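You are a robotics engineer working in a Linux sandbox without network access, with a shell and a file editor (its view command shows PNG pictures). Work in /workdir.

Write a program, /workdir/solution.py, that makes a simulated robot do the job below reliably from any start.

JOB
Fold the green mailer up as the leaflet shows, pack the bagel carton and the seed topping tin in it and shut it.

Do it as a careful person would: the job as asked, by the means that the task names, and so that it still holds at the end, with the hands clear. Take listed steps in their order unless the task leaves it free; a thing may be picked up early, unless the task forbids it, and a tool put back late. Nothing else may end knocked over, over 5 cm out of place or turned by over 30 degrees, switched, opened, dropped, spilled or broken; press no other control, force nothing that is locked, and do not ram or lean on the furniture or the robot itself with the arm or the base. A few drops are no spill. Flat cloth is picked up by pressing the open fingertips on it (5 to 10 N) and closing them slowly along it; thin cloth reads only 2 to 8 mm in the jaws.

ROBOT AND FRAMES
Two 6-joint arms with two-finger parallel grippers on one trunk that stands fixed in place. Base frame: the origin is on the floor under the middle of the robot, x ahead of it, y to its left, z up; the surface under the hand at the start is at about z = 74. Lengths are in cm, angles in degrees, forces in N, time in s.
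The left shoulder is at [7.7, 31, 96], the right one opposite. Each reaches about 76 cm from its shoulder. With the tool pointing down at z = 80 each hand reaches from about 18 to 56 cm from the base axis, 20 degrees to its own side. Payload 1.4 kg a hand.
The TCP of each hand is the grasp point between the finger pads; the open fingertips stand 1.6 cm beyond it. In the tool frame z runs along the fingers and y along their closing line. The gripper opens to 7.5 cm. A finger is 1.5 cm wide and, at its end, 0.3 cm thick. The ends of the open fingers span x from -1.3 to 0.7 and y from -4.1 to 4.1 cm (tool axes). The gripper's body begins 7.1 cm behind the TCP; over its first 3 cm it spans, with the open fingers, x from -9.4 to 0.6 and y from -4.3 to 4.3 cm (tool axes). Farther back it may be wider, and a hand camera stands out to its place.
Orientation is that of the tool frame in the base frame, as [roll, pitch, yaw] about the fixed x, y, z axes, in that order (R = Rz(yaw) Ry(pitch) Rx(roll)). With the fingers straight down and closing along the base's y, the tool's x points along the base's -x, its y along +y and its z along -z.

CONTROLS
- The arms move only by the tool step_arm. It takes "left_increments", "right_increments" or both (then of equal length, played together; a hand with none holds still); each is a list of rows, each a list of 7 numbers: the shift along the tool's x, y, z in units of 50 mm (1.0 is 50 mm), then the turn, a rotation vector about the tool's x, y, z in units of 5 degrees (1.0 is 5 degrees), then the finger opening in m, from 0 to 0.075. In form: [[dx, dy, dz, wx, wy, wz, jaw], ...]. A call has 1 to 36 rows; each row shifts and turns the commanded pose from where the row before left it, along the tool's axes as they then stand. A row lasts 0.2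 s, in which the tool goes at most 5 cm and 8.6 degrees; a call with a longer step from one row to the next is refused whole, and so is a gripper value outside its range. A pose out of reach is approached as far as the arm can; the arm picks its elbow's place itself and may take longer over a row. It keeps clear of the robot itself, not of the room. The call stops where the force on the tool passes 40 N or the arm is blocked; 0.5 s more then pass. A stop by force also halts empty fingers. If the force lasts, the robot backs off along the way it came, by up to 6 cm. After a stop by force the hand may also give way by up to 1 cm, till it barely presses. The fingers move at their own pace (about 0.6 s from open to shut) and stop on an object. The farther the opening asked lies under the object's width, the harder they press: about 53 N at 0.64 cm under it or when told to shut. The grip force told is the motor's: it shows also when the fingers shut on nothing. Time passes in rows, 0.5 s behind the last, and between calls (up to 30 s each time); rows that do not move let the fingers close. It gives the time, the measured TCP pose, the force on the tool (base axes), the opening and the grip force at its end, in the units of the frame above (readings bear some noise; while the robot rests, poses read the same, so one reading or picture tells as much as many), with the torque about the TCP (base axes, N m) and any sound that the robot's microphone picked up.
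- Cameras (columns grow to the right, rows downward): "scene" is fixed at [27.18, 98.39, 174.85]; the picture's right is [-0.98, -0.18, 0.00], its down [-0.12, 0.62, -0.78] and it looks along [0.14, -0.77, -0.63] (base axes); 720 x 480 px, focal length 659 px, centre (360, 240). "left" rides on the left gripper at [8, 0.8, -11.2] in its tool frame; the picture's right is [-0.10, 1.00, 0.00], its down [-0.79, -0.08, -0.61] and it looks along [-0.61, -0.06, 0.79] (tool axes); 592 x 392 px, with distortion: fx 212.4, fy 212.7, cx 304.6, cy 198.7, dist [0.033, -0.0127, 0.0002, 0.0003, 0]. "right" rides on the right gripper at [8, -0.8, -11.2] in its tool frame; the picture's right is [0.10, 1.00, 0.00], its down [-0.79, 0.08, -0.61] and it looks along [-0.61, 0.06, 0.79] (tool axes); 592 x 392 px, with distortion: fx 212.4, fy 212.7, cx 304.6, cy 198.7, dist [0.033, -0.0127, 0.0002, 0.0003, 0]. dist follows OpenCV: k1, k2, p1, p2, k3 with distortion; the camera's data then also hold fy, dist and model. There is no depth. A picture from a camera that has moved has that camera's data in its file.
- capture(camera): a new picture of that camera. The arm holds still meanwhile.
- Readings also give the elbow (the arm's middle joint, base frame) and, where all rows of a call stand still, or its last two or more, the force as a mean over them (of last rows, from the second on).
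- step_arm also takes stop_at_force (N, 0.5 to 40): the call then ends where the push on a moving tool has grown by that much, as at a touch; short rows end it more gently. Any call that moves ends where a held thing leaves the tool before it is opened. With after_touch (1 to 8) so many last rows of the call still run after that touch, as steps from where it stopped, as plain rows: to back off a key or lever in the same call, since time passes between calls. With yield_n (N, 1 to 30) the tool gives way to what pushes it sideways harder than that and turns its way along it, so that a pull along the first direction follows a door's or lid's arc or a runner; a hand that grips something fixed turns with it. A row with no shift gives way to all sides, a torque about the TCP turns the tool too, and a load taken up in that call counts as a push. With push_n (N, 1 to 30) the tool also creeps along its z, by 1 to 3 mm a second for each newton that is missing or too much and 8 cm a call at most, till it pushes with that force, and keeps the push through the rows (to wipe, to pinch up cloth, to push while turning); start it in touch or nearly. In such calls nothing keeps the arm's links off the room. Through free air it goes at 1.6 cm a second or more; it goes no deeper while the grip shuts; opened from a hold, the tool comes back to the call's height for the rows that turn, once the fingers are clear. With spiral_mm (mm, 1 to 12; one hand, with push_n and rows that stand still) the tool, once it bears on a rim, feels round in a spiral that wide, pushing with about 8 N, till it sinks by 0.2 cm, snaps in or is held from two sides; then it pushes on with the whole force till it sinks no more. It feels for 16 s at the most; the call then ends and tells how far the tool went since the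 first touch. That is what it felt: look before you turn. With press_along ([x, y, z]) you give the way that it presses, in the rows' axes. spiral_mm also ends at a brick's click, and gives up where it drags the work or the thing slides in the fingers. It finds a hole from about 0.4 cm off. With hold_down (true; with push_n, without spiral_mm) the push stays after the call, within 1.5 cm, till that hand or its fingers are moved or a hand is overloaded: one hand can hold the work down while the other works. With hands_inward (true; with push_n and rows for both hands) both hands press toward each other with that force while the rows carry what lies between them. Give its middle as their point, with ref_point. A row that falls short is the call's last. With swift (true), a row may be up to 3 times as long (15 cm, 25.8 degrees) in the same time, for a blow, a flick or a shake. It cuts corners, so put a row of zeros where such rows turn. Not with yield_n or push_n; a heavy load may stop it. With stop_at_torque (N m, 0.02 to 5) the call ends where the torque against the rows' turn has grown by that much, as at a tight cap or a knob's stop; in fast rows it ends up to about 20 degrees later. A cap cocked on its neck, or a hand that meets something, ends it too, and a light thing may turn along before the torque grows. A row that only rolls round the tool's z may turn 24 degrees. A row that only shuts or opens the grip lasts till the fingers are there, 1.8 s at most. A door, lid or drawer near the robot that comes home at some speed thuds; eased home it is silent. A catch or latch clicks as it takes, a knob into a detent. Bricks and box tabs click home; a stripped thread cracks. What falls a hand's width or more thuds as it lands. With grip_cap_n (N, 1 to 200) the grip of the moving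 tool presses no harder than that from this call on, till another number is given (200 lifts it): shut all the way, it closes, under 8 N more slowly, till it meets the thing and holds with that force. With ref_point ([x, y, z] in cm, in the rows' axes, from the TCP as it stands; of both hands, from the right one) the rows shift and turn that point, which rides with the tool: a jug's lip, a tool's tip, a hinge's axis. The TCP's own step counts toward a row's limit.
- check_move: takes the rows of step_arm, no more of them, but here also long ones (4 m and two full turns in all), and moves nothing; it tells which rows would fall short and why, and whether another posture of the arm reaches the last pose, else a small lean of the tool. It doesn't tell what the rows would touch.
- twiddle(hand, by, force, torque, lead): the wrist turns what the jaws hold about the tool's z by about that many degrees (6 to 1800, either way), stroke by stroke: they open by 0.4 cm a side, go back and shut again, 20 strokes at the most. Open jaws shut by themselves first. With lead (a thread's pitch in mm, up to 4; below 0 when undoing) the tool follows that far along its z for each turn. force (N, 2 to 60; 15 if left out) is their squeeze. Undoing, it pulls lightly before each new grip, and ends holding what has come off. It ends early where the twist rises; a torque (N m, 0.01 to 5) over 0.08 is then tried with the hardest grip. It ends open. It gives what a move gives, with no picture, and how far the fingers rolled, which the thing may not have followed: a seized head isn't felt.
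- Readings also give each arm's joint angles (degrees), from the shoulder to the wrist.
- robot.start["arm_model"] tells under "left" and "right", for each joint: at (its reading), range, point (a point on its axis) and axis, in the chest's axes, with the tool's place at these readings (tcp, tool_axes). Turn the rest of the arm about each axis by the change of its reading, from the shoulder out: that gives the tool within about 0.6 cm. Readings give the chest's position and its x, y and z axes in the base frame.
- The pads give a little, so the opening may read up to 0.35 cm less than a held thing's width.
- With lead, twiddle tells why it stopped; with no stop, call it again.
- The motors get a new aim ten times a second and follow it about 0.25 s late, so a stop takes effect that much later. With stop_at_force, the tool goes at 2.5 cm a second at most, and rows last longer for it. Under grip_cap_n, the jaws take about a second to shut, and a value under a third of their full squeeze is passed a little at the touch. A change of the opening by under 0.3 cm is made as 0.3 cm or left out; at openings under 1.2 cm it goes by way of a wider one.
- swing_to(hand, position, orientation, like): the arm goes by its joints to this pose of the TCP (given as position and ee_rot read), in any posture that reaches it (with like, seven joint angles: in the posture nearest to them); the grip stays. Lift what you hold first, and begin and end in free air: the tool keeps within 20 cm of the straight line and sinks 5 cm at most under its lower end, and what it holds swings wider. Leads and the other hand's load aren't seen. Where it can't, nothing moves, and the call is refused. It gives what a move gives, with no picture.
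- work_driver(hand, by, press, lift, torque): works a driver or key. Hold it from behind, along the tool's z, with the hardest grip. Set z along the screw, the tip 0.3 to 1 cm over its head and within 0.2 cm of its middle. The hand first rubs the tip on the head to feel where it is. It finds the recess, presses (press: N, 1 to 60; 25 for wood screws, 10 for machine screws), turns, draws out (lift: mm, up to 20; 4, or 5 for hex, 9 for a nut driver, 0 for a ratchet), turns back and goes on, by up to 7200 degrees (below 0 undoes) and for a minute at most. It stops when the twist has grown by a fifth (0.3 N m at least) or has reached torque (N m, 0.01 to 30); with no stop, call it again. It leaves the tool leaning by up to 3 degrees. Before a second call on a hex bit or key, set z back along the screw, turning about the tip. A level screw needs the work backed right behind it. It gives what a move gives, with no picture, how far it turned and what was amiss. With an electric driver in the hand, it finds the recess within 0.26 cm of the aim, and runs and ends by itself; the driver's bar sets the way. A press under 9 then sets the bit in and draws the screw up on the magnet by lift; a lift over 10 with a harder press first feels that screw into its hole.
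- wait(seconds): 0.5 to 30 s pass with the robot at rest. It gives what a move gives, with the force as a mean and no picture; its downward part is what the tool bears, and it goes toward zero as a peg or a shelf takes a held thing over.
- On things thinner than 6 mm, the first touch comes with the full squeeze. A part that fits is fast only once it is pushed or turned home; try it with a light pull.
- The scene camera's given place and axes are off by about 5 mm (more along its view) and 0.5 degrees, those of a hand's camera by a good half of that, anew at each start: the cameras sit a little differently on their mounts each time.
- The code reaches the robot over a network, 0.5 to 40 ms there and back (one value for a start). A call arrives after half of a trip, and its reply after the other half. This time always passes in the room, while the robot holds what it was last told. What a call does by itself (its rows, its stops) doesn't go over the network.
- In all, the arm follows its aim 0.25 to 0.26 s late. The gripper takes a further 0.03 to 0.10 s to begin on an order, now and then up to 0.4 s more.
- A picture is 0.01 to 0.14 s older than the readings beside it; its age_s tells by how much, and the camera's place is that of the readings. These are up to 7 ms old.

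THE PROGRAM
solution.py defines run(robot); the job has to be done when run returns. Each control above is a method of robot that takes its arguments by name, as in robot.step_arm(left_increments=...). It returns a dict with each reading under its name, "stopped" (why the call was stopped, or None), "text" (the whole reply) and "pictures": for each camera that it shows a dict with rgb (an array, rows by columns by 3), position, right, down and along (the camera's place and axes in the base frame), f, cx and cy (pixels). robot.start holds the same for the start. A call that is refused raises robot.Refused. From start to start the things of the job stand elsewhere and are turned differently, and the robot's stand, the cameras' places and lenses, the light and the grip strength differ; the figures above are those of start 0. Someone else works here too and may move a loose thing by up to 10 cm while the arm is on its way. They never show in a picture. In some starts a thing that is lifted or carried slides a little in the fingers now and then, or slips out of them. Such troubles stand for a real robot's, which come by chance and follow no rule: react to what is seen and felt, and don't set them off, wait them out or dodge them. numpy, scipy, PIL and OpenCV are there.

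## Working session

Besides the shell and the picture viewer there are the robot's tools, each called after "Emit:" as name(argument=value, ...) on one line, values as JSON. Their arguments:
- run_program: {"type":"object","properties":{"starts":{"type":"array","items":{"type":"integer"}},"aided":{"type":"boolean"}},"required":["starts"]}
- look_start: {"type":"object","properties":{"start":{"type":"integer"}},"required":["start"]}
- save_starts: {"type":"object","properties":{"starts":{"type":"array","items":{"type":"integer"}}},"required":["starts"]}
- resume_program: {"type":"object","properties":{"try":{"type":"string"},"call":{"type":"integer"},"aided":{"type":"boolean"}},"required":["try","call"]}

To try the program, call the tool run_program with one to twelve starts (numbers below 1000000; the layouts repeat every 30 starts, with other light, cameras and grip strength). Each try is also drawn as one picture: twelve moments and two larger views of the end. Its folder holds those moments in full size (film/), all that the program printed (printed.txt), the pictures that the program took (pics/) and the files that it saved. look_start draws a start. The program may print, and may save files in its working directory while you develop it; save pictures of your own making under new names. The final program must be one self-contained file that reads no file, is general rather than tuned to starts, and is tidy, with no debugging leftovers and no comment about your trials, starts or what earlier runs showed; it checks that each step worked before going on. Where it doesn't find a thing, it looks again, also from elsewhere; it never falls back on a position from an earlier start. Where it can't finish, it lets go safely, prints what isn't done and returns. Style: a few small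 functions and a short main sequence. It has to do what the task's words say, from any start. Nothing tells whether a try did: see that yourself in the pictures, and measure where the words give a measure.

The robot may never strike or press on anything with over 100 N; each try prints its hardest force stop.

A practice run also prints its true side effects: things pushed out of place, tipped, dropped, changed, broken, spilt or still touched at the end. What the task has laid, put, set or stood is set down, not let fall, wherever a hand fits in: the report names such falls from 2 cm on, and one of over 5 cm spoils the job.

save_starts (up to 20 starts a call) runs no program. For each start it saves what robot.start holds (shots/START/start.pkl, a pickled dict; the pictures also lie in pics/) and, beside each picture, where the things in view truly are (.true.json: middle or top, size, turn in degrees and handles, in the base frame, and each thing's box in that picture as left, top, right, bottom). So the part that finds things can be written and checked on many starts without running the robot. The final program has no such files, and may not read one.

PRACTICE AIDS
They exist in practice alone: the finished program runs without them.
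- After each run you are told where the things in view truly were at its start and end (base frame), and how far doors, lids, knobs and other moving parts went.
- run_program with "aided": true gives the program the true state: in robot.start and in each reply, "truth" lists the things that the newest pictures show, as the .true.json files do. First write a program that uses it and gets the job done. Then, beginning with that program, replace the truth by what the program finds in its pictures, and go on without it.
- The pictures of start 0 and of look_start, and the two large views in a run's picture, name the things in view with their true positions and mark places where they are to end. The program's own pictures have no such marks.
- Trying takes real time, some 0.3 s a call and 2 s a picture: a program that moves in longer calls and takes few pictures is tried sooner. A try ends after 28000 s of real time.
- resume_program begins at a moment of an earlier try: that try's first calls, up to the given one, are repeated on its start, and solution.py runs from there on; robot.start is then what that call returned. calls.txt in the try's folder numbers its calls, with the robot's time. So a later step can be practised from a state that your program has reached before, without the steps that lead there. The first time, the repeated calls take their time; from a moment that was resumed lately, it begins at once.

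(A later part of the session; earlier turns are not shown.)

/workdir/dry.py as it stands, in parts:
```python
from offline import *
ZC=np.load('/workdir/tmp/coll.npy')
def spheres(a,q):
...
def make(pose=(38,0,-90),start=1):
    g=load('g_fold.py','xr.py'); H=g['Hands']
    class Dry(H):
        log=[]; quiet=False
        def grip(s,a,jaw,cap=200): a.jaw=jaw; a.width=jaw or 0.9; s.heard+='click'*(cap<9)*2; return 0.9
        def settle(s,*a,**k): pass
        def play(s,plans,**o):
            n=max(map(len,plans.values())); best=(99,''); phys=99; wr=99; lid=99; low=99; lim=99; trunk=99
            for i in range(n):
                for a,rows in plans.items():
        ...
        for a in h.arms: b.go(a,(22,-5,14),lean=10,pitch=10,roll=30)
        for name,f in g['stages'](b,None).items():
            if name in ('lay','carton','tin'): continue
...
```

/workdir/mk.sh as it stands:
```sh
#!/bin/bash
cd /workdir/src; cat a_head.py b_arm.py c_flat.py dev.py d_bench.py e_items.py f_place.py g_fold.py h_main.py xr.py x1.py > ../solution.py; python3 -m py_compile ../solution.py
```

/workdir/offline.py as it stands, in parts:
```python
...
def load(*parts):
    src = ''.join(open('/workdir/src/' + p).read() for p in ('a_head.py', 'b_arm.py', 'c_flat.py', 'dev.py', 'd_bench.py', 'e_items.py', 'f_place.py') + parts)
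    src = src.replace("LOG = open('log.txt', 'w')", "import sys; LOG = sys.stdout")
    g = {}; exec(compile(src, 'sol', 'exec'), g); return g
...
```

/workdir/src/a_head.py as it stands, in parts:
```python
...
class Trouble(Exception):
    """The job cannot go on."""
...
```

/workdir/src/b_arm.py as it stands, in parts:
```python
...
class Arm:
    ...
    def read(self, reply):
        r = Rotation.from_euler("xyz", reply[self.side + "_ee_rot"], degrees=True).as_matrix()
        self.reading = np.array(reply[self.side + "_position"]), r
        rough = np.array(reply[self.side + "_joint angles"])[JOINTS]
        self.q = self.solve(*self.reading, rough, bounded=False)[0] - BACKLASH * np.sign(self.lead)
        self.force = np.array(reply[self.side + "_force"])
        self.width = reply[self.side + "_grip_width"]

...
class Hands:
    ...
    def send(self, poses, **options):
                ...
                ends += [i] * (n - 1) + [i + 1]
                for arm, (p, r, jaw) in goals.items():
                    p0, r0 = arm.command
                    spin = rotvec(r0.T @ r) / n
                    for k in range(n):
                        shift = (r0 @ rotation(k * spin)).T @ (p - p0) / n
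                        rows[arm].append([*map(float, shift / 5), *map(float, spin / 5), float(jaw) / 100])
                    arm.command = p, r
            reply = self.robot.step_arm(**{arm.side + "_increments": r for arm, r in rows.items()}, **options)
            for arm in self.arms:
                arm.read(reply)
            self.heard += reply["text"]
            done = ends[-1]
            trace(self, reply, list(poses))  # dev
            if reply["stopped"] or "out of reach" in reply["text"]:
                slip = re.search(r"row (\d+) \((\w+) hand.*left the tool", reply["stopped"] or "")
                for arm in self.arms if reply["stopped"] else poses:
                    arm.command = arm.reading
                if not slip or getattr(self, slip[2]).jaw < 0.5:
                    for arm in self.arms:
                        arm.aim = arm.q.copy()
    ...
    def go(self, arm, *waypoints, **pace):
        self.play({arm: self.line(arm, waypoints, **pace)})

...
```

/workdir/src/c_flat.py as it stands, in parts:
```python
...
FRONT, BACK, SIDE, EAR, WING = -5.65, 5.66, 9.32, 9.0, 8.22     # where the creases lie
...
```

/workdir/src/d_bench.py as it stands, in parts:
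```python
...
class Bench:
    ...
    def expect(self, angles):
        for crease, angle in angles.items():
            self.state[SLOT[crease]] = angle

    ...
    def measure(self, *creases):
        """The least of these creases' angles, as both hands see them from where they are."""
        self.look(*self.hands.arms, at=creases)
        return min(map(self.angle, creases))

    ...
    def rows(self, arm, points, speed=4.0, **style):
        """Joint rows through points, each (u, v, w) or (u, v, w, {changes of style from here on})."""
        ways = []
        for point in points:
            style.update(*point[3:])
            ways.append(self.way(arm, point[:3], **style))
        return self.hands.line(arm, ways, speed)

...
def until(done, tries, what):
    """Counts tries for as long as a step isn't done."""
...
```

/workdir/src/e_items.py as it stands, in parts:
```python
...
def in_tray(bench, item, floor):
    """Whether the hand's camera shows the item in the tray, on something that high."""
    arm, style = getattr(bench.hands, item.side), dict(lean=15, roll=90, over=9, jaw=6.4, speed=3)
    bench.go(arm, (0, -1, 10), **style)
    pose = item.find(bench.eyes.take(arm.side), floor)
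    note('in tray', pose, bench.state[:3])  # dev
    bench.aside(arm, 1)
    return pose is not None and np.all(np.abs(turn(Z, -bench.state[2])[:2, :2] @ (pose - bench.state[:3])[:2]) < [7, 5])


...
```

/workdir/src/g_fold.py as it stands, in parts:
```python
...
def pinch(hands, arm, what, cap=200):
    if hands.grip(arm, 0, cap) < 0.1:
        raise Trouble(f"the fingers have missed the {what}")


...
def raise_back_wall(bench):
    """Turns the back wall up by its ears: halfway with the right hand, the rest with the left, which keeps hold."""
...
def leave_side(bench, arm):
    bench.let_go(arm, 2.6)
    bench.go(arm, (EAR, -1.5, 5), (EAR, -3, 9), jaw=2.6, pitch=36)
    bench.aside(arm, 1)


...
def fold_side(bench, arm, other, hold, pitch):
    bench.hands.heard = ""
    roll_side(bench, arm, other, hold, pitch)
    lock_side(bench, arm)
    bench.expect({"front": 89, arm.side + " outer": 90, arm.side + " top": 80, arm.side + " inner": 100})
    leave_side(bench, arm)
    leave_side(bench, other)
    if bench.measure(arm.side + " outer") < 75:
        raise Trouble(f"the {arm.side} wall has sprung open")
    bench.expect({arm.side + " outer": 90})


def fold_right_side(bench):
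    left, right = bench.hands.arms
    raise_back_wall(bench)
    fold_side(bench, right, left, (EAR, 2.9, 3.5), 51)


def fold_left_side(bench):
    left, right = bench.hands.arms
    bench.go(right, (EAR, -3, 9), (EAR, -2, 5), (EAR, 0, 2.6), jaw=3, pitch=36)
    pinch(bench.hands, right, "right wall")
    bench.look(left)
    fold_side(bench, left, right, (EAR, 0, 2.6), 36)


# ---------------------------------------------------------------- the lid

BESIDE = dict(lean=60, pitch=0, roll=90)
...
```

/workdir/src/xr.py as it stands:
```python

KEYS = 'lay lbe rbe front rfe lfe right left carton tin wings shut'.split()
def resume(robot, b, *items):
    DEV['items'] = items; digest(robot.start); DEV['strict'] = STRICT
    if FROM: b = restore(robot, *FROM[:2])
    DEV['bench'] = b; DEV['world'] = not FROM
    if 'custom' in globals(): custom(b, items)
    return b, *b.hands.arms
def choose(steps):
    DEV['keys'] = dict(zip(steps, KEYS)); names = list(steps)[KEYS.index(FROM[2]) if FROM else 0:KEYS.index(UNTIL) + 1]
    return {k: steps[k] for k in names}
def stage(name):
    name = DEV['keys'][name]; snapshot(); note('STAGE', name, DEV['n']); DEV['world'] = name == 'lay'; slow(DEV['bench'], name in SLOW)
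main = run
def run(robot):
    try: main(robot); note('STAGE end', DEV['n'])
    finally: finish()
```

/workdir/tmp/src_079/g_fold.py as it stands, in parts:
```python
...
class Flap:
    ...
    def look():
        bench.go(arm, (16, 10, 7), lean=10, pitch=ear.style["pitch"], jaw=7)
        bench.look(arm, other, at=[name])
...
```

```bash
cd /workdir && cat > tmp/ed.py <<'E'
def sub(f,a,b,n=1):
    f='/workdir/'+f; s=open(f).read(); assert s.count(a)>=1,(f,a); open(f,'w').write(s.replace(a,b) if n==0 else s.replace(a,b,n))
def between(f,a,b,new):
    f='/workdir/'+f; s=open(f).read(); i=s.index(a); j=s.index(b,i) if b else len(s); open(f,'w').write(s[:i]+new+s[j:])
A,B,C,D,E,F,G,H=['src/'+n+'.py' for n in 'a_head b_arm c_flat d_bench e_items f_place g_fold h_main'.split()]
E
python3 - <<'E'
import sys; sys.path.insert(0,'/workdir/tmp')
from ed import *
between(G,'    leave_side(bench, other)\n    if bench.measure','# ---------------------------------------------------------------- the lid','''    leave_side(bench, other)


def fold_right_side(bench):
    left, right = bench.hands.arms
    for _ in until(lambda: bench.measure("right outer") > 70, 2, "the right wall does not stay up"):
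        raise_back_wall(bench)
        fold_side(bench, right, left, (EAR, 2.9, 3.5), 51)
    bench.expect({"right outer": 90})


def fold_left_side(bench):
    left, right = bench.hands.arms
    for _ in until(lambda: bench.measure("left outer") > 70, 2, "the left wall does not stay up"):
        bench.go(right, (EAR, -3, 9), (EAR, -2, 5), (EAR, 0, 2.6), jaw=3, pitch=36)
        pinch(bench.hands, right, "right wall")
        bench.look(left)
        fold_side(bench, left, right, (EAR, 0, 2.6), 36)
    bench.expect({"left outer": 90})


''')
sub(B,'''            reply = self.robot.step_arm(**{arm.side + "_increments": r for arm, r in rows.items()}, **options)
''','''            try:
                reply = self.robot.step_arm(**{arm.side + "_increments": r for arm, r in rows.items()}, **options)
            except self.robot.Refused as refusal:
                raise Trouble(str(refusal))
''')
between('dry.py',"        for name,f in g['stages']",None,'''        L,R=h.arms; G=lambda n,*a:(lambda:g[n](b,*a))
        def peer(a): return lambda:g['in_tray'](b,type('I',(),dict(side=a.side,find=lambda *a:None))(),0)
        b.eyes=type('E',(),dict(take=lambda *a:None))()
        for name,f in dict(lbe=G('stand_back_ear',L,R),rbe=G('stand_back_ear',R,L),front=G('stand_front_wall'),rfe=G('fold_front_ear',R,L),lfe=G('fold_front_ear',L,R),
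                           right=G('fold_right_side'),left=G('fold_left_side'),carton=peer(L),tin=peer(R),wings=G('fold_wings'),shut=G('shut_lid')).items():
            h.log.clear(); h.quiet=name not in show; f()
            print('  %-6s guard %.1f phys %.1f low %.1f lim %.0f trunk %.1f lid %.1f wr %.1f'%(name,*np.min(h.log or [[99]*7],0)))
''')
sub('dry.py',"load('g_fold.py','xr.py')","load('g_fold.py')")
E
./mk.sh; python3 dry.py none 39,0,-90 2>&1 | cut -c1-200 | head -70
```

```text
POSE 39,0,-90
  lbe    guard 5.7 phys 2.5 low 3.4 lim 32 trunk 13.0 lid -12.7 wr -3.8
  rbe    guard 5.5 phys 2.5 low 3.4 lim 32 trunk 13.5 lid -12.7 wr -3.9
  front  guard 3.4 phys 1.1 low 3.9 lim 14 trunk 2.2 lid -12.0 wr -3.9
  rfe    guard 3.8 phys 1.9 low 5.7 lim 25 trunk 6.2 lid 0.5 wr 2.5
  lfe    guard 3.8 phys 1.9 low 5.7 lim 38 trunk 6.2 lid 1.9 wr 2.3
  right  guard 4.9 phys 7.0 low 2.2 lim 20 trunk 1.1 lid -12.0 wr -3.4
  left   guard 4.4 phys 6.7 low 2.4 lim 29 trunk 1.1 lid 0.9 wr 2.8
in tray None [ 38.98   0.   -90.  ]
  carton guard 6.4 phys 4.7 low 13.6 lim 46 trunk 15.0 lid -0.4 wr 5.2
in tray None [ 38.98   0.   -90.  ]
  tin    guard 6.4 phys 4.7 low 13.6 lim 46 trunk 15.0 lid -0.4 wr 5.2
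  wings  guard 9.4 phys 8.0 low 9.5 lim 21 trunk 15.6 lid -7.8 wr 6.3
  shut   guard 3.8 phys 4.5 low 9.3 lim 18 trunk 5.4 lid -7.0 wr 4.6
```

```bash
cd /workdir && sed -i 's/bench.go(arm, (0, -1, 10), \*\*style)/bench.go(arm, (0, -2, 10), **style)/' src/e_items.py && ./mk.sh && cat > brief.sh <<'E'
#!/bin/bash
# one line a stage for the last N runs: calls, troubles, bad sightings
for d in $(ls -d /workdir/runs/* | sort | tail -${1:-1}); do echo "== $(basename $d): $(grep '^STAGE' $d/log.txt | awk '{if(n)printf "%s:%d ",n,$3-p; n=$2;p=$3} END{print n}')"; grep -E "TROUBLE|MISS|!!|stopped|out of reach|thud" $d/log.txt | sed -e 's/  */ /g' | cut -c1-${2:-210} | head -${3:-12}; tail -3 $d/printed.txt | cut -c1-200; done
E
chmod +x brief.sh
```

```text
(no output)
```

Emit:
run_program(starts=[2,5,6,7,8,9], aided=true)

```text
start 2: the program ran to its end; ended at 502 s after 356 calls; force stops 0; side effects: none; picture: runs/080_start2/film.png
truly, at the start (base frame, cm): green mailer middle [52.1, -19.0, 74.1], turned 38.0 degrees; bagel carton middle [57.1, 22.1, 75.1], turned -165.0 degrees; green mailer inside top [51.9, -18.7, 74.3], turned 38.0 degrees; seed topping tin middle [56.2, -43.6, 74.8], turned 158.0 degrees; green mailer left inner wall middle [36.8, -30.8, 74.1], turned to 0.0 degrees (shut 90.0, open 0.0); green mailer left wall top middle [39.5, -28.7, 74.1], turned to 0.0 degrees (shut 90.0, open 0.0); green mailer left front ear middle [48.3, -32.9, 74.1], turned to -0.0 degrees (shut 90.0, open 0.0); green mailer left outer wall middle [42.2, -26.6, 74.1], turned to -0.0 degrees (shut 90.0, open 0.0); green mailer tuck flap middle [36.4, 1.4, 74.1], turned to -0.0 degrees (shut 90.0, open 0.0)
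truly, at the end (base frame, cm): green mailer middle [39.8, 2.8, 74.2], turned -44.0 degrees; bagel carton middle [47.7, 37.0, 75.1], turned -179.0 degrees; green mailer inside top [40.0, 3.1, 74.3], turned -44.0 degrees; seed topping tin middle [56.2, -43.6, 74.8], turned 158.0 degrees; green mailer right front ear middle [42.6, -10.9, 76.1], turned to 0.1 degrees (shut 90.0, open 0.0); green mailer left back ear middle [39.2, 15.3, 76.7], turned to 88.4 degrees (shut 90.0, open 0.0); green mailer left lid wing middle [44.2, 22.7, 74.2], turned to 0.1 degrees (shut 90.0, open 0.0); green mailer front wall middle [34.2, -3.0, 76.2], turned to 40.6 degrees (shut 90.0, open 0.0); green mailer right outer wall middle [48.8, -5.9, 74.2], turned to 0.0 degrees (shut 90.0, open 0.0); green mailer left wall top middle [28.2, 13.8, 74.2], turned to 0.1 degrees (shut 90.0, open 0.0); green mailer right wall top middle [51.3, -8.3, 74.2], turned to 0.3 degrees (shut 90.0, open 0.0); green mailer left outer wall middle [30.7, 11.4, 74.2], turned to 0.1 degrees (shut 90.0, open 0.0); green mailer left inner wall middle [25.7, 16.2, 74.2], turned to 0.0 degrees (shut 90.0, open 0.0); green mailer right inner wall middle [53.8, -10.6, 74.2], turned to 0.1 degrees (shut 90.0, open 0.0); green mailer lid middle [51.8, 15.4, 74.2], turned to 0.0 degrees (shut 90.0, open 0.0); green mailer back wall middle [45.8, 9.1, 74.1], turned to -0.0 degrees (shut 90.0, open 0.0)
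truly, parts that move: green mailer left inner wall turns from 90 (shut) to 0 (open) degrees: 0 at the start, 0 to 0 on the way, 0 at the end; green mailer left wall top turns from 90 (shut) to 0 (open) degrees: 0 at the start, 0 to 0.2 on the way, 0.1 at the end; green mailer left front ear turns from 90 (shut) to 0 (open) degrees: -0 at the start, -0 to 0.2 on the way, 0.2 at the end; green mailer left outer wall turns from 90 (shut) to 0 (open) degrees: -0 at the start, -0 to 1.8 on the way, 0.1 at the end; green mailer tuck flap turns from 90 (shut) to 0 (open) degrees: -0 at the start, -0 to -0 on the way, 0 at the end; green mailer left back ear turns from 90 (shut) to 0 (open) degrees: 0 at the start, 0 to 172 on the way, 88.4 at the end; green mailer left lid wing turns from 90 (shut) to 0 (open) degrees: 0 at the start, 0 to 0.1 on the way, 0.1 at the end; green mailer front wall turns from 90 (shut) to 0 (open) degrees: 0 at the start, 0 to 94.2 on the way, 40.6 at the end
Trouble: an arm was stopped
Trouble: the front wall does not stand
Trouble: 0.07629999999999999 is not a number from 0 to 0.075
Trouble: 0.07734999999999999 is not a number from 0 to 0.075
Trouble: the front wall does not stand
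Not done: the front wall, the right front ear, the left front ear, the back and right walls, the left wall, packing the carton, packing the tin, the lid's wings, shutting the lid

start 5: the program ran to its end; ended at 567 s after 404 calls; force stops 0; side effects: none; picture: runs/080_start5/film.png
truly, at the start (base frame, cm): green mailer middle [50.5, 4.5, 74.1], turned 122.0 degrees; bagel carton middle [60.8, 37.1, 75.1], turned 13.0 degrees; green mailer inside top [50.1, 4.3, 74.3], turned 122.0 degrees; seed topping tin middle [67.5, -24.2, 74.8], turned 177.0 degrees; green mailer right back ear middle [37.0, 9.5, 74.1], turned to 0.0 degrees (shut 90.0, open 0.0); green mailer right lid wing middle [30.1, 4.0, 74.1], turned to 0.0 degrees (shut 90.0, open 0.0); green mailer right inner wall middle [40.0, 20.9, 74.1], turned to 0.0 degrees (shut 90.0, open 0.0); green mailer right wall top middle [41.9, 18.0, 74.1], turned to 0.0 degrees (shut 90.0, open 0.0); green mailer right outer wall middle [43.8, 15.0, 74.1], turned to -0.0 degrees (shut 90.0, open 0.0); green mailer back wall middle [43.0, -0.2, 74.1], turned to -0.0 degrees (shut 90.0, open 0.0); green mailer lid middle [35.7, -4.9, 74.1], turned to -0.0 degrees (shut 90.0, open 0.0); green mailer right front ear middle [51.6, 18.8, 74.1], turned to -0.0 degrees (shut 90.0, open 0.0); green mailer tuck flap middle [28.8, -9.3, 74.1], turned to -0.0 degrees (shut 90.0, open 0.0); green mailer front wall middle [57.9, 9.2, 74.1], turned to 0.0 degrees (shut 90.0, open 0.0); green mailer left lid wing middle [41.4, -13.8, 74.1], turned to 0.0 degrees (shut 90.0, open 0.0); green mailer left back ear middle [49.3, -9.9, 74.1], turned to 0.0 degrees (shut 90.0, open 0.0)
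truly, at the end (base frame, cm): green mailer right wall top middle [39.1, -10.4, 80.5], turned to 80.5 degrees (shut 90.0, open 0.0); green mailer left wall top middle [40.0, 7.6, 80.5], turned to 80.3 degrees (shut 90.0, open 0.0); green mailer right outer wall middle [39.1, -10.7, 77.3], turned to 89.6 degrees (shut 90.0, open 0.0); green mailer right inner wall middle [39.1, -10.0, 77.5], turned to 98.7 degrees (shut 90.0, open 0.0); green mailer left outer wall middle [40.0, 8.0, 77.3], turned to 89.6 degrees (shut 90.0, open 0.0); green mailer left inner wall middle [40.0, 7.2, 77.5], turned to 98.9 degrees (shut 90.0, open 0.0); green mailer lid middle [39.6, -1.4, 80.2], turned to 91.4 degrees (shut 90.0, open 0.0); green mailer back wall middle [45.2, -1.7, 77.3], turned to 91.0 degrees (shut 90.0, open 0.0); green mailer tuck flap middle [34.2, -1.1, 77.2], turned to 88.1 degrees (shut 90.0, open 0.0); green mailer front wall middle [33.9, -1.1, 77.3], turned to 89.3 degrees (shut 90.0, open 0.0)
truly, parts that move: green mailer right back ear turns from 90 (shut) to 0 (open) degrees: 0 at the start, 0 to 172 on the way, 89.5 at the end; green mailer right lid wing turns from 90 (shut) to 0 (open) degrees: 0 at the start, 0 to 172 on the way, 103.1 at the end; green mailer right inner wall turns from 90 (shut) to 0 (open) degrees: 0 at the start, 0 to 110.4 on the way, 98.7 at the end; green mailer right wall top turns from 90 (shut) to 0 (open) degrees: 0 at the start, 0 to 92.5 on the way, 80.5 at the end; green mailer right outer wall turns from 90 (shut) to 0 (open) degrees: -0 at the start, -0 to 90.4 on the way, 89.6 at the end; green mailer back wall turns from 90 (shut) to 0 (open) degrees: -0 at the start, -0.1 to 91 on the way, 91 at the end; green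 mailer lid turns from 90 (shut) to 0 (open) degrees: -0 at the start, -22.8 to 91.4 on the way, 91.4 at the end; green mailer right front ear turns from 90 (shut) to 0 (open) degrees: -0 at the start, -46.3 to 172 on the way, 89.5 at the end
The mailer is folded, packed and shut.

start 6: the program ran to its end; ended at 637 s after 479 calls; force stops 0; side effects: none; picture: runs/080_start6/film.png
truly, at the start (base frame, cm): green mailer middle [37.9, -8.3, 74.1], turned -36.0 degrees; bagel carton middle [53.2, 22.1, 75.1], turned -36.0 degrees; green mailer inside top [38.2, -8.0, 74.3], turned -36.0 degrees; seed topping tin middle [42.1, -42.3, 74.8], turned 93.0 degrees; green mailer left lid wing middle [39.7, 12.0, 74.1], turned to 0.0 degrees (shut 90.0, open 0.0); green mailer right front ear middle [42.1, -22.1, 74.1], turned to -0.0 degrees (shut 90.0, open 0.0); green mailer front wall middle [32.7, -15.4, 74.1], turned to 0.0 degrees (shut 90.0, open 0.0)
truly, at the end (base frame, cm): green mailer middle [47.7, -2.0, 74.1], turned -81.0 degrees; bagel carton middle [46.1, -1.7, 75.4], turned -88.0 degrees; green mailer inside top [48.1, -2.0, 74.3], turned -81.0 degrees; seed topping tin middle [46.3, -1.5, 77.3], turned -153.0 degrees; green mailer left lid wing middle [49.2, 6.0, 85.6], turned to 102.6 degrees (shut 90.0, open 0.0); green mailer right wall top middle [49.1, -11.0, 80.5], turned to 79.7 degrees (shut 90.0, open 0.0); green mailer left wall top middle [46.4, 6.9, 80.5], turned to 80.5 degrees (shut 90.0, open 0.0); green mailer right lid wing middle [51.5, -9.2, 85.6], turned to 103.0 degrees (shut 90.0, open 0.0); green mailer right front ear middle [46.0, -11.4, 77.2], turned to 89.5 degrees (shut 90.0,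 open 0.0); green mailer right outer wall middle [49.2, -11.3, 77.3], turned to 89.6 degrees (shut 90.0, open 0.0); green mailer left outer wall middle [46.3, 7.2, 77.3], turned to 89.6 degrees (shut 90.0, open 0.0); green mailer right inner wall middle [49.0, -10.6, 77.5], turned to 99.5 degrees (shut 90.0, open 0.0); green mailer left inner wall middle [46.4, 6.5, 77.5], turned to 98.8 degrees (shut 90.0, open 0.0); green mailer tuck flap middle [49.2, -1.8, 92.1], turned to 65.6 degrees (shut 90.0, open 0.0); green mailer lid middle [52.6, -1.3, 85.9], turned to 7.3 degrees (shut 90.0, open 0.0); green mailer front wall middle [42.1, -2.9, 77.3], turned to 89.5 degrees (shut 90.0, open 0.0)
truly, parts that move: green mailer left lid wing turns from 90 (shut) to 0 (open) degrees: 0 at the start, 0 to 172 on the way, 102.6 at the end; green mailer right front ear turns from 90 (shut) to 0 (open) degrees: -0 at the start, -44 to 172 on the way, 89.5 at the end; green mailer front wall turns from 90 (shut) to 0 (open) degrees: 0 at the start, 0 to 151.3 on the way, 89.5 at the end; green mailer left front ear turns from 90 (shut) to 0 (open) degrees: -0 at the start, -44 to 172 on the way, 89.5 at the end; green mailer right outer wall turns from 90 (shut) to 0 (open) degrees: -0 at the start, -0 to 90.4 on the way, 89.6 at the end; green mailer right wall top turns from 90 (shut) to 0 (open) degrees: 0 at the start, 0 to 90.5 on the way, 79.7 at the end; green mailer right inner wall turns from 90 (shut) to 0 (open) degrees: 0 at the start, 0 to 111.4 on the way, 99.5 at the end; green mailer left back ear turns from 90 (shut) to 0 (open) degrees: 0 at the start, 0 to 172 on the way, 89.5 at the end
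Trouble: the lid does not stay shut
Trouble: the fingers have missed the tuck flap
Trouble: the fingers have missed the tuck flap
Trouble: the fingers have missed the tuck flap
Not done: shutting the lid

start 7: the program ran to its end; ended at 519 s after 386 calls; force stops 0; side effects: none; picture: runs/080_start7/film.png
truly, at the start (base frame, cm): green mailer middle [36.9, 3.9, 74.1], turned -55.0 degrees; bagel carton middle [61.9, 33.4, 75.1], turned 11.0 degrees; green mailer inside top [37.2, 4.1, 74.3], turned -55.0 degrees; seed topping tin middle [31.6, -19.1, 74.8], turned 173.0 degrees; green mailer right front ear middle [36.3, -10.5, 74.1], turned to -0.0 degrees (shut 90.0, open 0.0); green mailer front wall middle [29.7, -1.1, 74.1], turned to 0.0 degrees (shut 90.0, open 0.0); green mailer right outer wall middle [44.0, -6.4, 74.1], turned to -0.0 degrees (shut 90.0, open 0.0); green mailer right wall top middle [46.0, -9.3, 74.1], turned to 0.0 degrees (shut 90.0, open 0.0); green mailer right inner wall middle [47.9, -12.1, 74.1], turned to 0.0 degrees (shut 90.0, open 0.0); green mailer left front ear middle [23.2, 8.4, 74.1], turned to -0.0 degrees (shut 90.0, open 0.0); green mailer right back ear middle [50.6, -0.7, 74.1], turned to 0.0 degrees (shut 90.0, open 0.0); green mailer back wall middle [44.2, 8.9, 74.1], turned to -0.0 degrees (shut 90.0, open 0.0); green mailer left outer wall middle [29.8, 14.2, 74.1], turned to -0.0 degrees (shut 90.0, open 0.0); green mailer left wall top middle [27.8, 17.1, 74.1], turned to 0.0 degrees (shut 90.0, open 0.0); green mailer left back ear middle [37.5, 18.3, 74.1], turned to 0.0 degrees (shut 90.0, open 0.0); green mailer right lid wing middle [57.3, 5.1, 74.1], turned to 0.0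 degrees (shut 90.0, open 0.0)
truly, at the end (base frame, cm): green mailer middle [39.4, -1.7, 74.1], turned -92.0 degrees; green mailer left wall top middle [39.8, 7.3, 80.5], turned to 80.3 degrees (shut 90.0, open 0.0); green mailer right wall top middle [39.0, -10.7, 80.5], turned to 78.3 degrees (shut 90.0, open 0.0); green mailer left outer wall middle [39.8, 7.7, 77.3], turned to 89.6 degrees (shut 90.0, open 0.0); green mailer right outer wall middle [39.0, -11.0, 77.3], turned to 89.7 degrees (shut 90.0, open 0.0); green mailer left inner wall middle [39.8, 6.9, 77.5], turned to 99.0 degrees (shut 90.0, open 0.0); green mailer right inner wall middle [39.0, -10.3, 77.5], turned to 100.9 degrees (shut 90.0, open 0.0); green mailer lid middle [39.4, -1.7, 80.2], turned to 91.2 degrees (shut 90.0, open 0.0); green mailer front wall middle [33.7, -1.4, 77.3], turned to 89.2 degrees (shut 90.0, open 0.0); green mailer tuck flap middle [34.0, -1.5, 77.2], turned to 88.4 degrees (shut 90.0, open 0.0); green mailer back wall middle [45.0, -1.9, 77.3], turned to 91.2 degrees (shut 90.0, open 0.0); leaflet middle [79.5, 3.7, 87.3], turned -95.0 degrees
truly, parts that move: green mailer right front ear turns from 90 (shut) to 0 (open) degrees: -0 at the start, -27.9 to 172 on the way, 89.5 at the end; green mailer front wall turns from 90 (shut) to 0 (open) degrees: 0 at the start, 0 to 147 on the way, 89.2 at the end; green mailer right outer wall turns from 90 (shut) to 0 (open) degrees: -0 at the start, -0 to 90.4 on the way, 89.7 at the end; green mailer right wall top turns from 90 (shut) to 0 (open) degrees: 0 at the start, 0 to 84.3 on the way, 78.3 at the end; green mailer right inner wall turns from 90 (shut) to 0 (open) degrees: 0 at the start, 0 to 110.4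 on the way, 100.9 at the end; green mailer left front ear turns from 90 (shut) to 0 (open) degrees: -0 at the start, -27.9 to 172 on the way, 89.5 at the end; green mailer right back ear turns from 90 (shut) to 0 (open) degrees: 0 at the start, 0 to 172 on the way, 89.5 at the end; green mailer back wall turns from 90 (shut) to 0 (open) degrees: -0 at the start, -0 to 91.2 on the way, 91.2 at the end
The mailer is folded, packed and shut.

start 8: the program ran to its end; ended at 532 s after 414 calls; force stops 0; side effects: none; picture: runs/080_start8/film.png
truly, at the start (base frame, cm): green mailer middle [36.5, 9.7, 74.1], turned -114.0 degrees; bagel carton middle [38.2, 45.2, 75.1], turned 148.0 degrees; green mailer inside top [36.9, 9.5, 74.3], turned -114.0 degrees; seed topping tin middle [33.2, -17.8, 74.8], turned 87.0 degrees; green mailer right wall top middle [29.9, -4.9, 74.1], turned to 0.0 degrees (shut 90.0, open 0.0); green mailer right inner wall middle [28.5, -8.0, 74.1], turned to 0.0 degrees (shut 90.0, open 0.0); green mailer right outer wall middle [31.4, -1.7, 74.1], turned to -0.0 degrees (shut 90.0, open 0.0); green mailer right front ear middle [23.9, 2.8, 74.1], turned to -0.0 degrees (shut 90.0, open 0.0); green mailer right back ear middle [39.7, -4.4, 74.1], turned to 0.0 degrees (shut 90.0, open 0.0); green mailer front wall middle [28.5, 13.3, 74.1], turned to 0.0 degrees (shut 90.0, open 0.0); green mailer back wall middle [44.6, 6.0, 74.1], turned to -0.0 degrees (shut 90.0, open 0.0); green mailer right lid wing middle [48.1, -7.1, 74.1], turned to 0.0 degrees (shut 90.0, open 0.0); green mailer lid middle [52.4, 2.5, 74.1], turned to -0.0 degrees (shut 90.0, open 0.0); green mailer left front ear middle [33.4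, 23.7, 74.1], turned to -0.0 degrees (shut 90.0, open 0.0); green mailer left outer wall middle [41.7, 21.0, 74.1], turned to -0.0 degrees (shut 90.0, open 0.0); green mailer left back ear middle [49.2, 16.6, 74.1], turned to 0.0 degrees (shut 90.0, open 0.0)
truly, at the end (base frame, cm): green mailer left wall top middle [40.0, 8.1, 80.5], turned to 82.1 degrees (shut 90.0, open 0.0); green mailer right wall top middle [39.9, -9.9, 80.5], turned to 78.3 degrees (shut 90.0, open 0.0); green mailer left outer wall middle [40.0, 8.4, 77.3], turned to 89.6 degrees (shut 90.0, open 0.0); green mailer right outer wall middle [39.9, -10.3, 77.3], turned to 89.7 degrees (shut 90.0, open 0.0); green mailer left inner wall middle [40.0, 7.7, 77.4], turned to 97.2 degrees (shut 90.0, open 0.0); green mailer right inner wall middle [39.9, -9.6, 77.5], turned to 100.9 degrees (shut 90.0, open 0.0); green mailer lid middle [40.0, -0.9, 80.2], turned to 91.4 degrees (shut 90.0, open 0.0); green mailer tuck flap middle [34.6, -0.9, 77.2], turned to 88.1 degrees (shut 90.0, open 0.0); green mailer front wall middle [34.3, -0.9, 77.3], turned to 89.3 degrees (shut 90.0, open 0.0); green mailer back wall middle [45.5, -0.9, 77.3], turned to 91.0 degrees (shut 90.0, open 0.0); leaflet middle [76.3, 10.4, 87.3], turned -83.0 degrees
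truly, parts that move: green mailer right wall top turns from 90 (shut) to 0 (open) degrees: 0 at the start, 0 to 80.7 on the way, 78.3 at the end; green mailer right inner wall turns from 90 (shut) to 0 (open) degrees: 0 at the start, 0 to 111.5 on the way, 100.9 at the end; green mailer right outer wall turns from 90 (shut) to 0 (open) degrees: -0 at the start, -0 to 90.4 on the way, 89.7 at the end; green mailer right front ear turns from 90 (shut) to 0 (open) degrees: -0 at the start, -27.9 to 172 on the way, 89.5 at the end; green mailer right back ear turns from 90 (shut) to 0 (open) degrees: 0 at the start, 0 to 172 on the way, 89.5 at the end; green mailer front wall turns from 90 (shut) to 0 (open) degrees: 0 at the start, 0 to 147.1 on the way, 89.3 at the end; green mailer back wall turns from 90 (shut) to 0 (open) degrees: -0 at the start, -0.2 to 91 on the way, 91 at the end; green mailer right lid wing turns from 90 (shut) to 0 (open) degrees: 0 at the start, 0 to 172 on the way, 103.2 at the end
The mailer is folded, packed and shut.

start 9: the program ran to its end; ended at 216 s after 191 calls; force stops 0; side effects: post box on the floor; post box right dust is still touched; picture: runs/080_start9/film.png
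truly, at the start (base frame, cm): green mailer middle [47.8, 6.2, 74.1], turned -146.0 degrees; bagel carton middle [52.4, 29.0, 75.1], turned -24.0 degrees; green mailer inside top [48.0, 5.8, 74.3], turned -146.0 degrees; seed topping tin middle [50.5, -41.3, 74.8], turned -150.0 degrees; green mailer right front ear middle [33.4, 6.9, 74.1], turned to -0.0 degrees (shut 90.0, open 0.0); green mailer front wall middle [42.9, 13.4, 74.1], turned to 0.0 degrees (shut 90.0, open 0.0); green mailer right outer wall middle [37.5, -0.9, 74.1], turned to -0.0 degrees (shut 90.0, open 0.0); green mailer right wall top middle [34.6, -2.8, 74.1], turned to -0.0 degrees (shut 90.0, open 0.0); green mailer right inner wall middle [31.8, -4.7, 74.1], turned to -0.0 degrees (shut 90.0, open 0.0); green mailer left front ear middle [52.5, 19.8, 74.1], turned to -0.0 degrees (shut 90.0, open 0.0); green mailer right back ear middle [43.2, -7.5, 74.1], turned to 0.0 degrees (shut 90.0, open 0.0); green mailer back wall middle [52.8, -1.1, 74.1], turned to -0.0 degrees (shut 90.0, open 0.0); green mailer left outer wall middle [58.2, 13.2, 74.1], turned to -0.0 degrees (shut 90.0, open 0.0); green mailer left wall top middle [61.1, 15.1, 74.1], turned to 0.0 degrees (shut 90.0, open 0.0); green mailer left back ear middle [62.2, 5.4, 74.1], turned to 0.0 degrees (shut 90.0, open 0.0); green mailer right lid wing middle [48.9, -14.2, 74.1], turned to 0.0 degrees (shut 90.0, open 0.0)
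truly, at the end (base frame, cm): green mailer middle [21.7, 23.0, 6.4], turned -74.0 degrees; bagel carton middle [48.6, 36.9, 75.1], turned 0.0 degrees; green mailer inside top [21.3, 22.9, 6.4], turned -74.0 degrees
truly, parts that move: green mailer right front ear turns from 90 (shut) to 0 (open) degrees: -0 at the start, -0 to 0.3 on the way, 0.3 at the end; green mailer front wall turns from 90 (shut) to 0 (open) degrees: 0 at the start, -14.4 to 0.7 on the way, 0.2 at the end; green mailer right outer wall turns from 90 (shut) to 0 (open) degrees: -0 at the start, -0.4 to 0.4 on the way, 0.4 at the end; green mailer right wall top turns from 90 (shut) to 0 (open) degrees: -0 at the start, -0 to -0 on the way, 0 at the end; green mailer right inner wall turns from 90 (shut) to 0 (open) degrees: -0 at the start, -0 to -0 on the way, 0 at the end; green mailer left front ear turns from 90 (shut) to 0 (open) degrees: -0 at the start, -6.9 to 0.4 on the way, -1.4 at the end; green mailer right back ear turns from 90 (shut) to 0 (open) degrees: 0 at the start, 0 to 172 on the way, 87.1 at the end; green mailer back wall turns from 90 (shut) to 0 (open) degrees: -0 at the start, -1.6 to 4.7 on the way, -1.2 at the end
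Trouble: the fingers have missed the right back ear
Trouble: a place is out of reach
Trouble: a place is out of reach
Trouble: a place is out of reach
Not done: the front wall, the right front ear, the left front ear, the back and right walls, the left wall, packing the carton, packing the tin, the lid's wings, shutting the lid
```

```bash
cd /workdir; ./brief.sh 6 190 7
```

```text
== 080_start2: lay:115 lbe:20 rbe:30 front:175 end
50 L(40.5 6.8 83.0) e(6.4 0.4 3.7) F(5 -4 0) j0.0/39 R(40.8 -9.8 83.4) e(-6.6 2.6 4.1) F(-9 -3 0) j0.0/35 ['left hand out of reach, approached as far as the arm can: row 4 (row 4: the arm wo
TROUBLE an arm was stopped 50
TROUBLE the front wall does not stand 242
TROUBLE 0.07629999999999999 is not a number from 0 to 0.075 250
TROUBLE 0.07734999999999999 is not a number from 0 to 0.075 257
258 L(-29.3 27.2 24.9) e(-4.4 6.4 4.6) F(-1 -5 -4) j7.0/0 ['left hand out of reach, approached as far as the arm can: row 3 (row 3: joint 4 at its end (1 is at the shoulder); short by 2.4 cm
MISS left 0.4 at [37.08 42.81 98.94] q [ -28.14 14.52 80.92 86. 66.98 -105.91]
Trouble: 0.07734999999999999 is not a number from 0 to 0.075
Trouble: the front wall does not stand
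Not done: the front wall, the right front ear, the left front ear, the back and right walls, the left wall, packing the carton, packing the tin, the lid's wings, shutting the lid
== 080_start5: lay:62 lbe:26 rbe:25 front:41 rfe:31 lfe:18 right:58 left:39 carton:28 tin:23 wings:30 shut:23 end
 SEE (40.2 -0.2 -89.4) err (0.01 0.24 1.56) 419 !!
The mailer is folded, packed and shut.
== 080_start6: lay:71 lbe:25 rbe:25 front:41 rfe:30 lfe:18 right:55 left:43 carton:26 tin:23 wings:30 shut:88 end
TROUBLE the lid does not stay shut 410
MISS right 1.1 at [51.33 -2.38 99. ] q [ 28.33 56.05 17.28 86. 68.69 -75.17]
MISS right 2.0 at [51.35 -0.32 95.22] q [ 29.69 62.05 14.51 86. 67.21 -72.38]
TROUBLE the fingers have missed the tuck flap 423
MISS right 2.5 at [ 51.11 -0.37 104.24] q [ 29.79 52.92 13.74 86. 67.41 -70.15]
MISS right 1.2 at [52.22 -3.52 99. ] q [ 26.85 56.35 16.8 86. 68.78 -74.78]
MISS right 2.1 at [52.3 -1.46 95.22] q [ 28.18 62.5 13.72 86. 67.24 -71.99]
Trouble: the fingers have missed the tuck flap
Trouble: the fingers have missed the tuck flap
Not done: shutting the lid
== 080_start7: lay:59 lbe:20 rbe:25 front:29 rfe:31 lfe:18 right:58 left:40 carton:28 tin:25 wings:30 shut:23 end
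The mailer is folded, packed and shut.
== 080_start8: lay:71 lbe:20 rbe:25 front:29 rfe:31 lfe:18 right:73 left:41 carton:25 tin:28 wings:30 shut:23 end
 SEE (38.9 0.0 -89.5) err (-0.06 0.33 1.51) 526 !!
The mailer is folded, packed and shut.
== 080_start9: lay:79 lbe:25 rbe:25 front:50 end
TROUBLE the fingers have missed the right back ear 149
152 L(-12.5 -7.5 8.7) e(-0.1 0.1 -0.0) F(-2 2 -3) j5.0/0 M(19.0 18.4 -103 tilt92) ['heard: thud, thud']
MISS right 0.4 at [51.04 0.86 87.51] q [33.77 70.72 13.37 77.81 86.59 -8.85]
 SEE (11.0 43.0 -56.0) err (-10.70 20.00 18.03) 0 !!
 SEE (11.0 43.0 -56.0) err (-10.70 20.00 18.03) 0 front=54/0 !!
MISS left 4.6 at [15.19 48.24 84. ] q [ -74.23 4.91 130.01 64.44 67.85 -116. ]
TROUBLE a place is out of reach 165
Trouble: a place is out of reach
Trouble: a place is out of reach
Not done: the front wall, the right front ear, the left front ear, the back and right walls, the left wall, packing the carton, packing the tin, the lid's wings, shutting the lid
```

```bash
cd /workdir && awk '/STAGE front/,0' runs/080_start9/log.txt | sed -e 's/  */ /g' | cut -c1-200 | head -32; echo; awk '/STAGE front/,0' runs/080_start2/log.txt | sed -e 's/  */ /g' | cut -c1-200 | head -48
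```

```text
STAGE front 129
 SEE (39.8 -0.0 -88.4) err (-0.04 -0.02 -0.42) 666 front=-0/0 
133 L(-5.3 -8.2 0.3) e(-0.3 -0.4 0.0) F(2 3 15) j2.4/0 
134 R(9.0 8.2 2.6) e(-0.0 -0.0 0.4) F(-2 -0 3) j4.5/0 
135 R(8.9 8.1 2.2) e(-0.1 -0.1 0.0) F(-0 -0 2) j0.3/9 M(39.8 0.0 -89) 
136 R(8.7 4.6 8.2) e(-0.3 -1.0 -0.2) F(3 -8 -0) j0.3/10 M(37.9 0.1 -88 tilt24) fw=-14 lfe=-7 rbe=88 
137 L(-15.3 -8.2 6.8) e(-0.3 -0.2 -0.2) F(4 5 -2) j2.4/0 M(38.2 -0.4 -88 tilt24) lbe=89 lfe=-2 rbe=89 
138 R(9.0 7.9 2.6) e(-0.0 -0.3 0.4) F(-0 -8 1) j0.3/9 M(39.1 2.3 -48) bw=5 rbe=90 
139 R(9.0 7.9 2.6) e(0.0 -0.3 0.4) F(0 -2 -1) j4.0/0 
140 R(9.2 7.6 7.8) e(0.2 -0.3 -0.8) F(1 8 -2) j4.0/0 
141 R(13.6 -13.6 14.0) e(0.2 -0.1 0.0) F(3 7 2) j7.0/0 
142 L(-14.5 2.5 9.8) e(0.1 0.0 0.0) F(1 1 -2) j2.4/0 
143 L(-14.9 11.9 14.0) e(-0.1 -0.1 -0.0) F(-3 -4 -3) j7.0/0 
 SEE (39.1 2.4 -48.0) err (-0.02 0.07 0.03) 661 front=1/1 
147 L(-11.9 -7.6 -3.2) e(-6.9 0.2 -3.5) F(-4 1 3) j2.4/0 M(32.8 7.1 -55 tilt34) bw=-2 rbe=89 
148 R(9.2 8.1 2.4) e(0.2 -0.1 0.2) F(0 -7 2) j4.5/0 M(32.7 7.1 -55 tilt34) 
149 R(9.1 8.0 1.8) e(0.1 -0.2 -0.4) F(1 3 -0) j0.0/0 
TROUBLE the fingers have missed the right back ear 149
150 L(-12.1 -7.7 -3.2) e(-0.1 -0.0 0.0) F(0 0 2) j2.4/0 M(31.2 8.3 -50 tilt34) 
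151 L(-12.4 -7.7 -3.3) e(-0.4 -0.0 -0.2) F(-2 0 1) j5.0/0 M(27.8 9.8 -65 tilt39) rbe=87 
152 L(-12.5 -7.5 8.7) e(-0.1 0.1 -0.0) F(-2 2 -3) j5.0/0 M(19.0 18.4 -103 tilt92) ['heard: thud, thud']
153 R(9.1 7.9 1.6) e(0.0 -0.1 -0.2) F(0 2 1) j0.0/0 M(21.8 23.0 -74 tilt157) 
154 R(9.1 7.9 1.5) e(0.0 -0.1 -0.2) F(-0 -1 0) j5.0/0 M(21.7 23.0 -74 tilt157) 
MISS right 0.4 at [51.04 0.86 87.51] q [33.77 70.72 13.37 77.81 86.59 -8.85]
155 R(9.2 7.6 13.4) e(0.1 -0.1 -0.1) F(-1 -4 -0) j5.0/0 
156 L(-12.4 -7.5 9.7) e(0.0 0.0 -0.0) F(0 0 -3) j5.0/0 
157 L(-14.8 12.1 14.4) e(0.0 0.1 0.4) F(-3 -5 -1) j7.0/0 
158 R(9.2 7.3 14.8) e(0.0 -0.2 -0.0) F(-1 3 -2) j5.0/0 
159 R(13.3 -13.3 13.9) e(-0.1 0.2 -0.1) F(2 5 0) j7.0/0 
 SEE (11.0 43.0 -56.0) err (-10.70 20.00 18.03) 0 !!
 SEE (11.0 43.0 -56.0) err (-10.70 20.00 18.03) 0 front=54/0 !!
MISS left 4.6 at [15.19 48.24 84. ] q [ -74.23 4.91 130.01 64.44 67.85 -116. ]

STAGE front 165
 SEE (39.1 0.2 -91.6) err (-0.01 -0.01 0.42) 655 front=-0/0 
169 L(-5.1 -7.6 0.4) e(-0.1 0.2 0.1) F(1 -2 21) j2.4/0 
170 R(9.5 8.1 1.8) e(0.5 -0.1 -0.4) F(-1 0 3) j4.5/0 
171 R(9.0 8.0 1.7) e(0.0 -0.2 -0.5) F(0 -1 3) j0.3/8 M(39.1 0.1 -92) rbe=90 
172 R(9.1 5.0 8.0) e(0.1 -0.6 -0.5) F(4 -7 1) j0.3/12 M(38.5 0.1 -92 tilt27) bw=6 fw=27 lbe=88 low=2 rbe=91 
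173 L(-15.1 -8.1 6.9) e(-0.1 -0.1 -0.1) F(3 6 -2) j2.4/0 M(38.4 0.0 -92 tilt27) 
174 R(9.4 7.8 2.2) e(0.4 -0.4 0.0) F(-0 -4 2) j0.3/12 M(39.1 2.1 -48) bw=8 rbe=90 
175 R(9.4 7.8 2.2) e(0.4 -0.4 0.0) F(1 -2 1) j4.0/0 rbe=89 
176 R(9.7 7.5 6.9) e(0.2 -0.4 -1.3) F(-1 -7 -2) j4.0/0 
177 R(13.8 -13.5 13.6) e(0.4 -0.1 -0.4) F(2 7 0) j7.0/0 fw=27 
178 L(-14.5 3.2 10.0) e(0.1 -0.0 0.1) F(0 -0 -2) j2.4/0 
179 L(-14.7 11.9 14.1) e(0.1 -0.0 0.1) F(1 1 -2) j7.0/0 
 SEE (39.1 2.0 -48.1) err (-0.03 -0.06 -0.06) 607 front=27/27 
183 L(-1.8 6.2 10.4) e(0.2 -0.2 0.4) F(-9 -1 0) j7.0/0 rbe=89 
184 L(-2.5 6.2 0.1) e(-0.5 -0.2 -0.2) F(3 -1 16) j7.0/0 M(39.0 2.1 -48) 
185 R(7.2 -5.2 0.2) e(0.2 -4.4 -0.6) F(-2 -16 14) j0.0/38 M(39.3 2.4 -47) fw=94 
186 R(7.2 -5.2 0.2) e(0.2 -4.4 -0.6) F(-1 -15 14) j0.0/39 
187 R(7.4 -9.2 8.2) e(0.4 -0.4 -0.3) F(-1 -0 -2) j0.0/39 fw=52 
188 R(7.6 -9.5 9.9) e(0.2 -0.4 -0.3) F(0 3 -4) j0.0/39 
189 R(13.8 -13.6 13.8) e(0.3 -0.2 -0.2) F(-2 -3 -3) j7.0/0 
190 L(-2.6 6.4 9.4) e(0.0 0.0 0.4) F(-0 -1 -3) j7.0/0 
191 L(-14.9 12.0 14.1) e(-0.1 0.1 0.1) F(4 2 -2) j7.0/0 
 SEE (39.3 2.3 -46.7) err (-0.05 -0.07 0.25) 552 front=64/52 lfe=-18/0 rfe=-18/0 
195 L(-1.9 6.1 10.3) e(0.1 -0.3 0.3) F(-6 -2 0) j7.0/0 rbe=89 
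196 L(-2.9 6.1 0.1) e(-0.9 -0.3 -0.2) F(4 0 15) j7.0/0 M(39.2 2.4 -47) 
197 R(7.2 -1.4 0.6) e(0.2 -0.5 -0.2) F(-1 -4 2) j0.0/36 M(39.7 2.9 -44) fw=40 
198 R(7.2 -1.4 0.6) e(0.2 -0.5 -0.2) F(-1 -4 2) j0.0/36 
199 R(7.2 -9.1 8.2) e(0.2 -0.3 -0.3) F(-1 4 -2) j0.0/36 
200 R(7.5 -9.4 9.8) e(0.3 -0.3 -0.4) F(-1 2 -3) j0.0/36 
201 R(13.5 -14.1 13.8) e(0.3 -0.3 -0.2) F(-1 1 -4) j7.0/0 
202 L(-2.8 6.4 9.5) e(0.3 0.1 0.4) F(-0 -1 -2) j7.0/0 
203 L(-14.5 12.1 13.9) e(-0.0 -0.2 -0.1) F(5 3 0) j7.0/0 
 SEE (39.7 2.8 -43.8) err (-0.03 -0.06 0.20) 510 front=72/40 lfe=-18/0 rfe=-18/0 
207 L(-1.8 6.2 10.7) e(0.2 -0.2 0.7) F(-7 -1 0) j7.0/0 rbe=89 
208 L(-2.7 6.2 0.1) e(-0.7 -0.2 -0.2) F(3 -0 16) j7.0/0 fw=41 
209 R(7.3 -1.3 0.6) e(0.3 -0.4 -0.2) F(-1 -5 1) j0.0/40 
210 R(7.3 -1.3 0.6) e(0.3 -0.4 -0.2) F(-2 -5 2) j0.0/40 
211 R(7.4 -8.9 8.2) e(0.4 -0.1 -0.3) F(0 7 -3) j0.0/39 
212 R(7.7 -9.4 9.6) e(0.2 -0.5 -0.6) F(-1 1 -3) j0.0/40 
213 R(12.7 -14.6 13.6) e(0.3 -0.2 -0.4) F(-1 1 -3) j7.0/0 
214 L(-2.5 6.3 9.5) e(0.2 0.2 0.4) F(-0 -1 -2) j7.0/0 M(39.6 2.9 -44) 
215 L(-13.7 13.2 14.6) e(0.1 0.2 0.6) F(4 2 -2) j7.0/0 
 SEE (39.6 2.9 -43.8) err (0.01 -0.01 0.17) 520 front=73/41 lfe=-18/0 rfe=-18/0 
219 L(-1.9 6.1 10.3) e(0.1 -0.3 0.3) F(-7 -1 -0) j7.0/0 rbe=89 
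220 L(-2.5 6.2 0.1) e(-0.5 -0.2 -0.2) F(4 1 18) j7.0/0 
221 R(7.4 -1.4 0.6) e(0.4 -0.5 -0.2) F(-2 -5 2) j0.0/39 
222 R(7.4 -1.4 0.6) e(0.4 -0.5 -0.2) F(-1 -4 2) j0.0/39 
```

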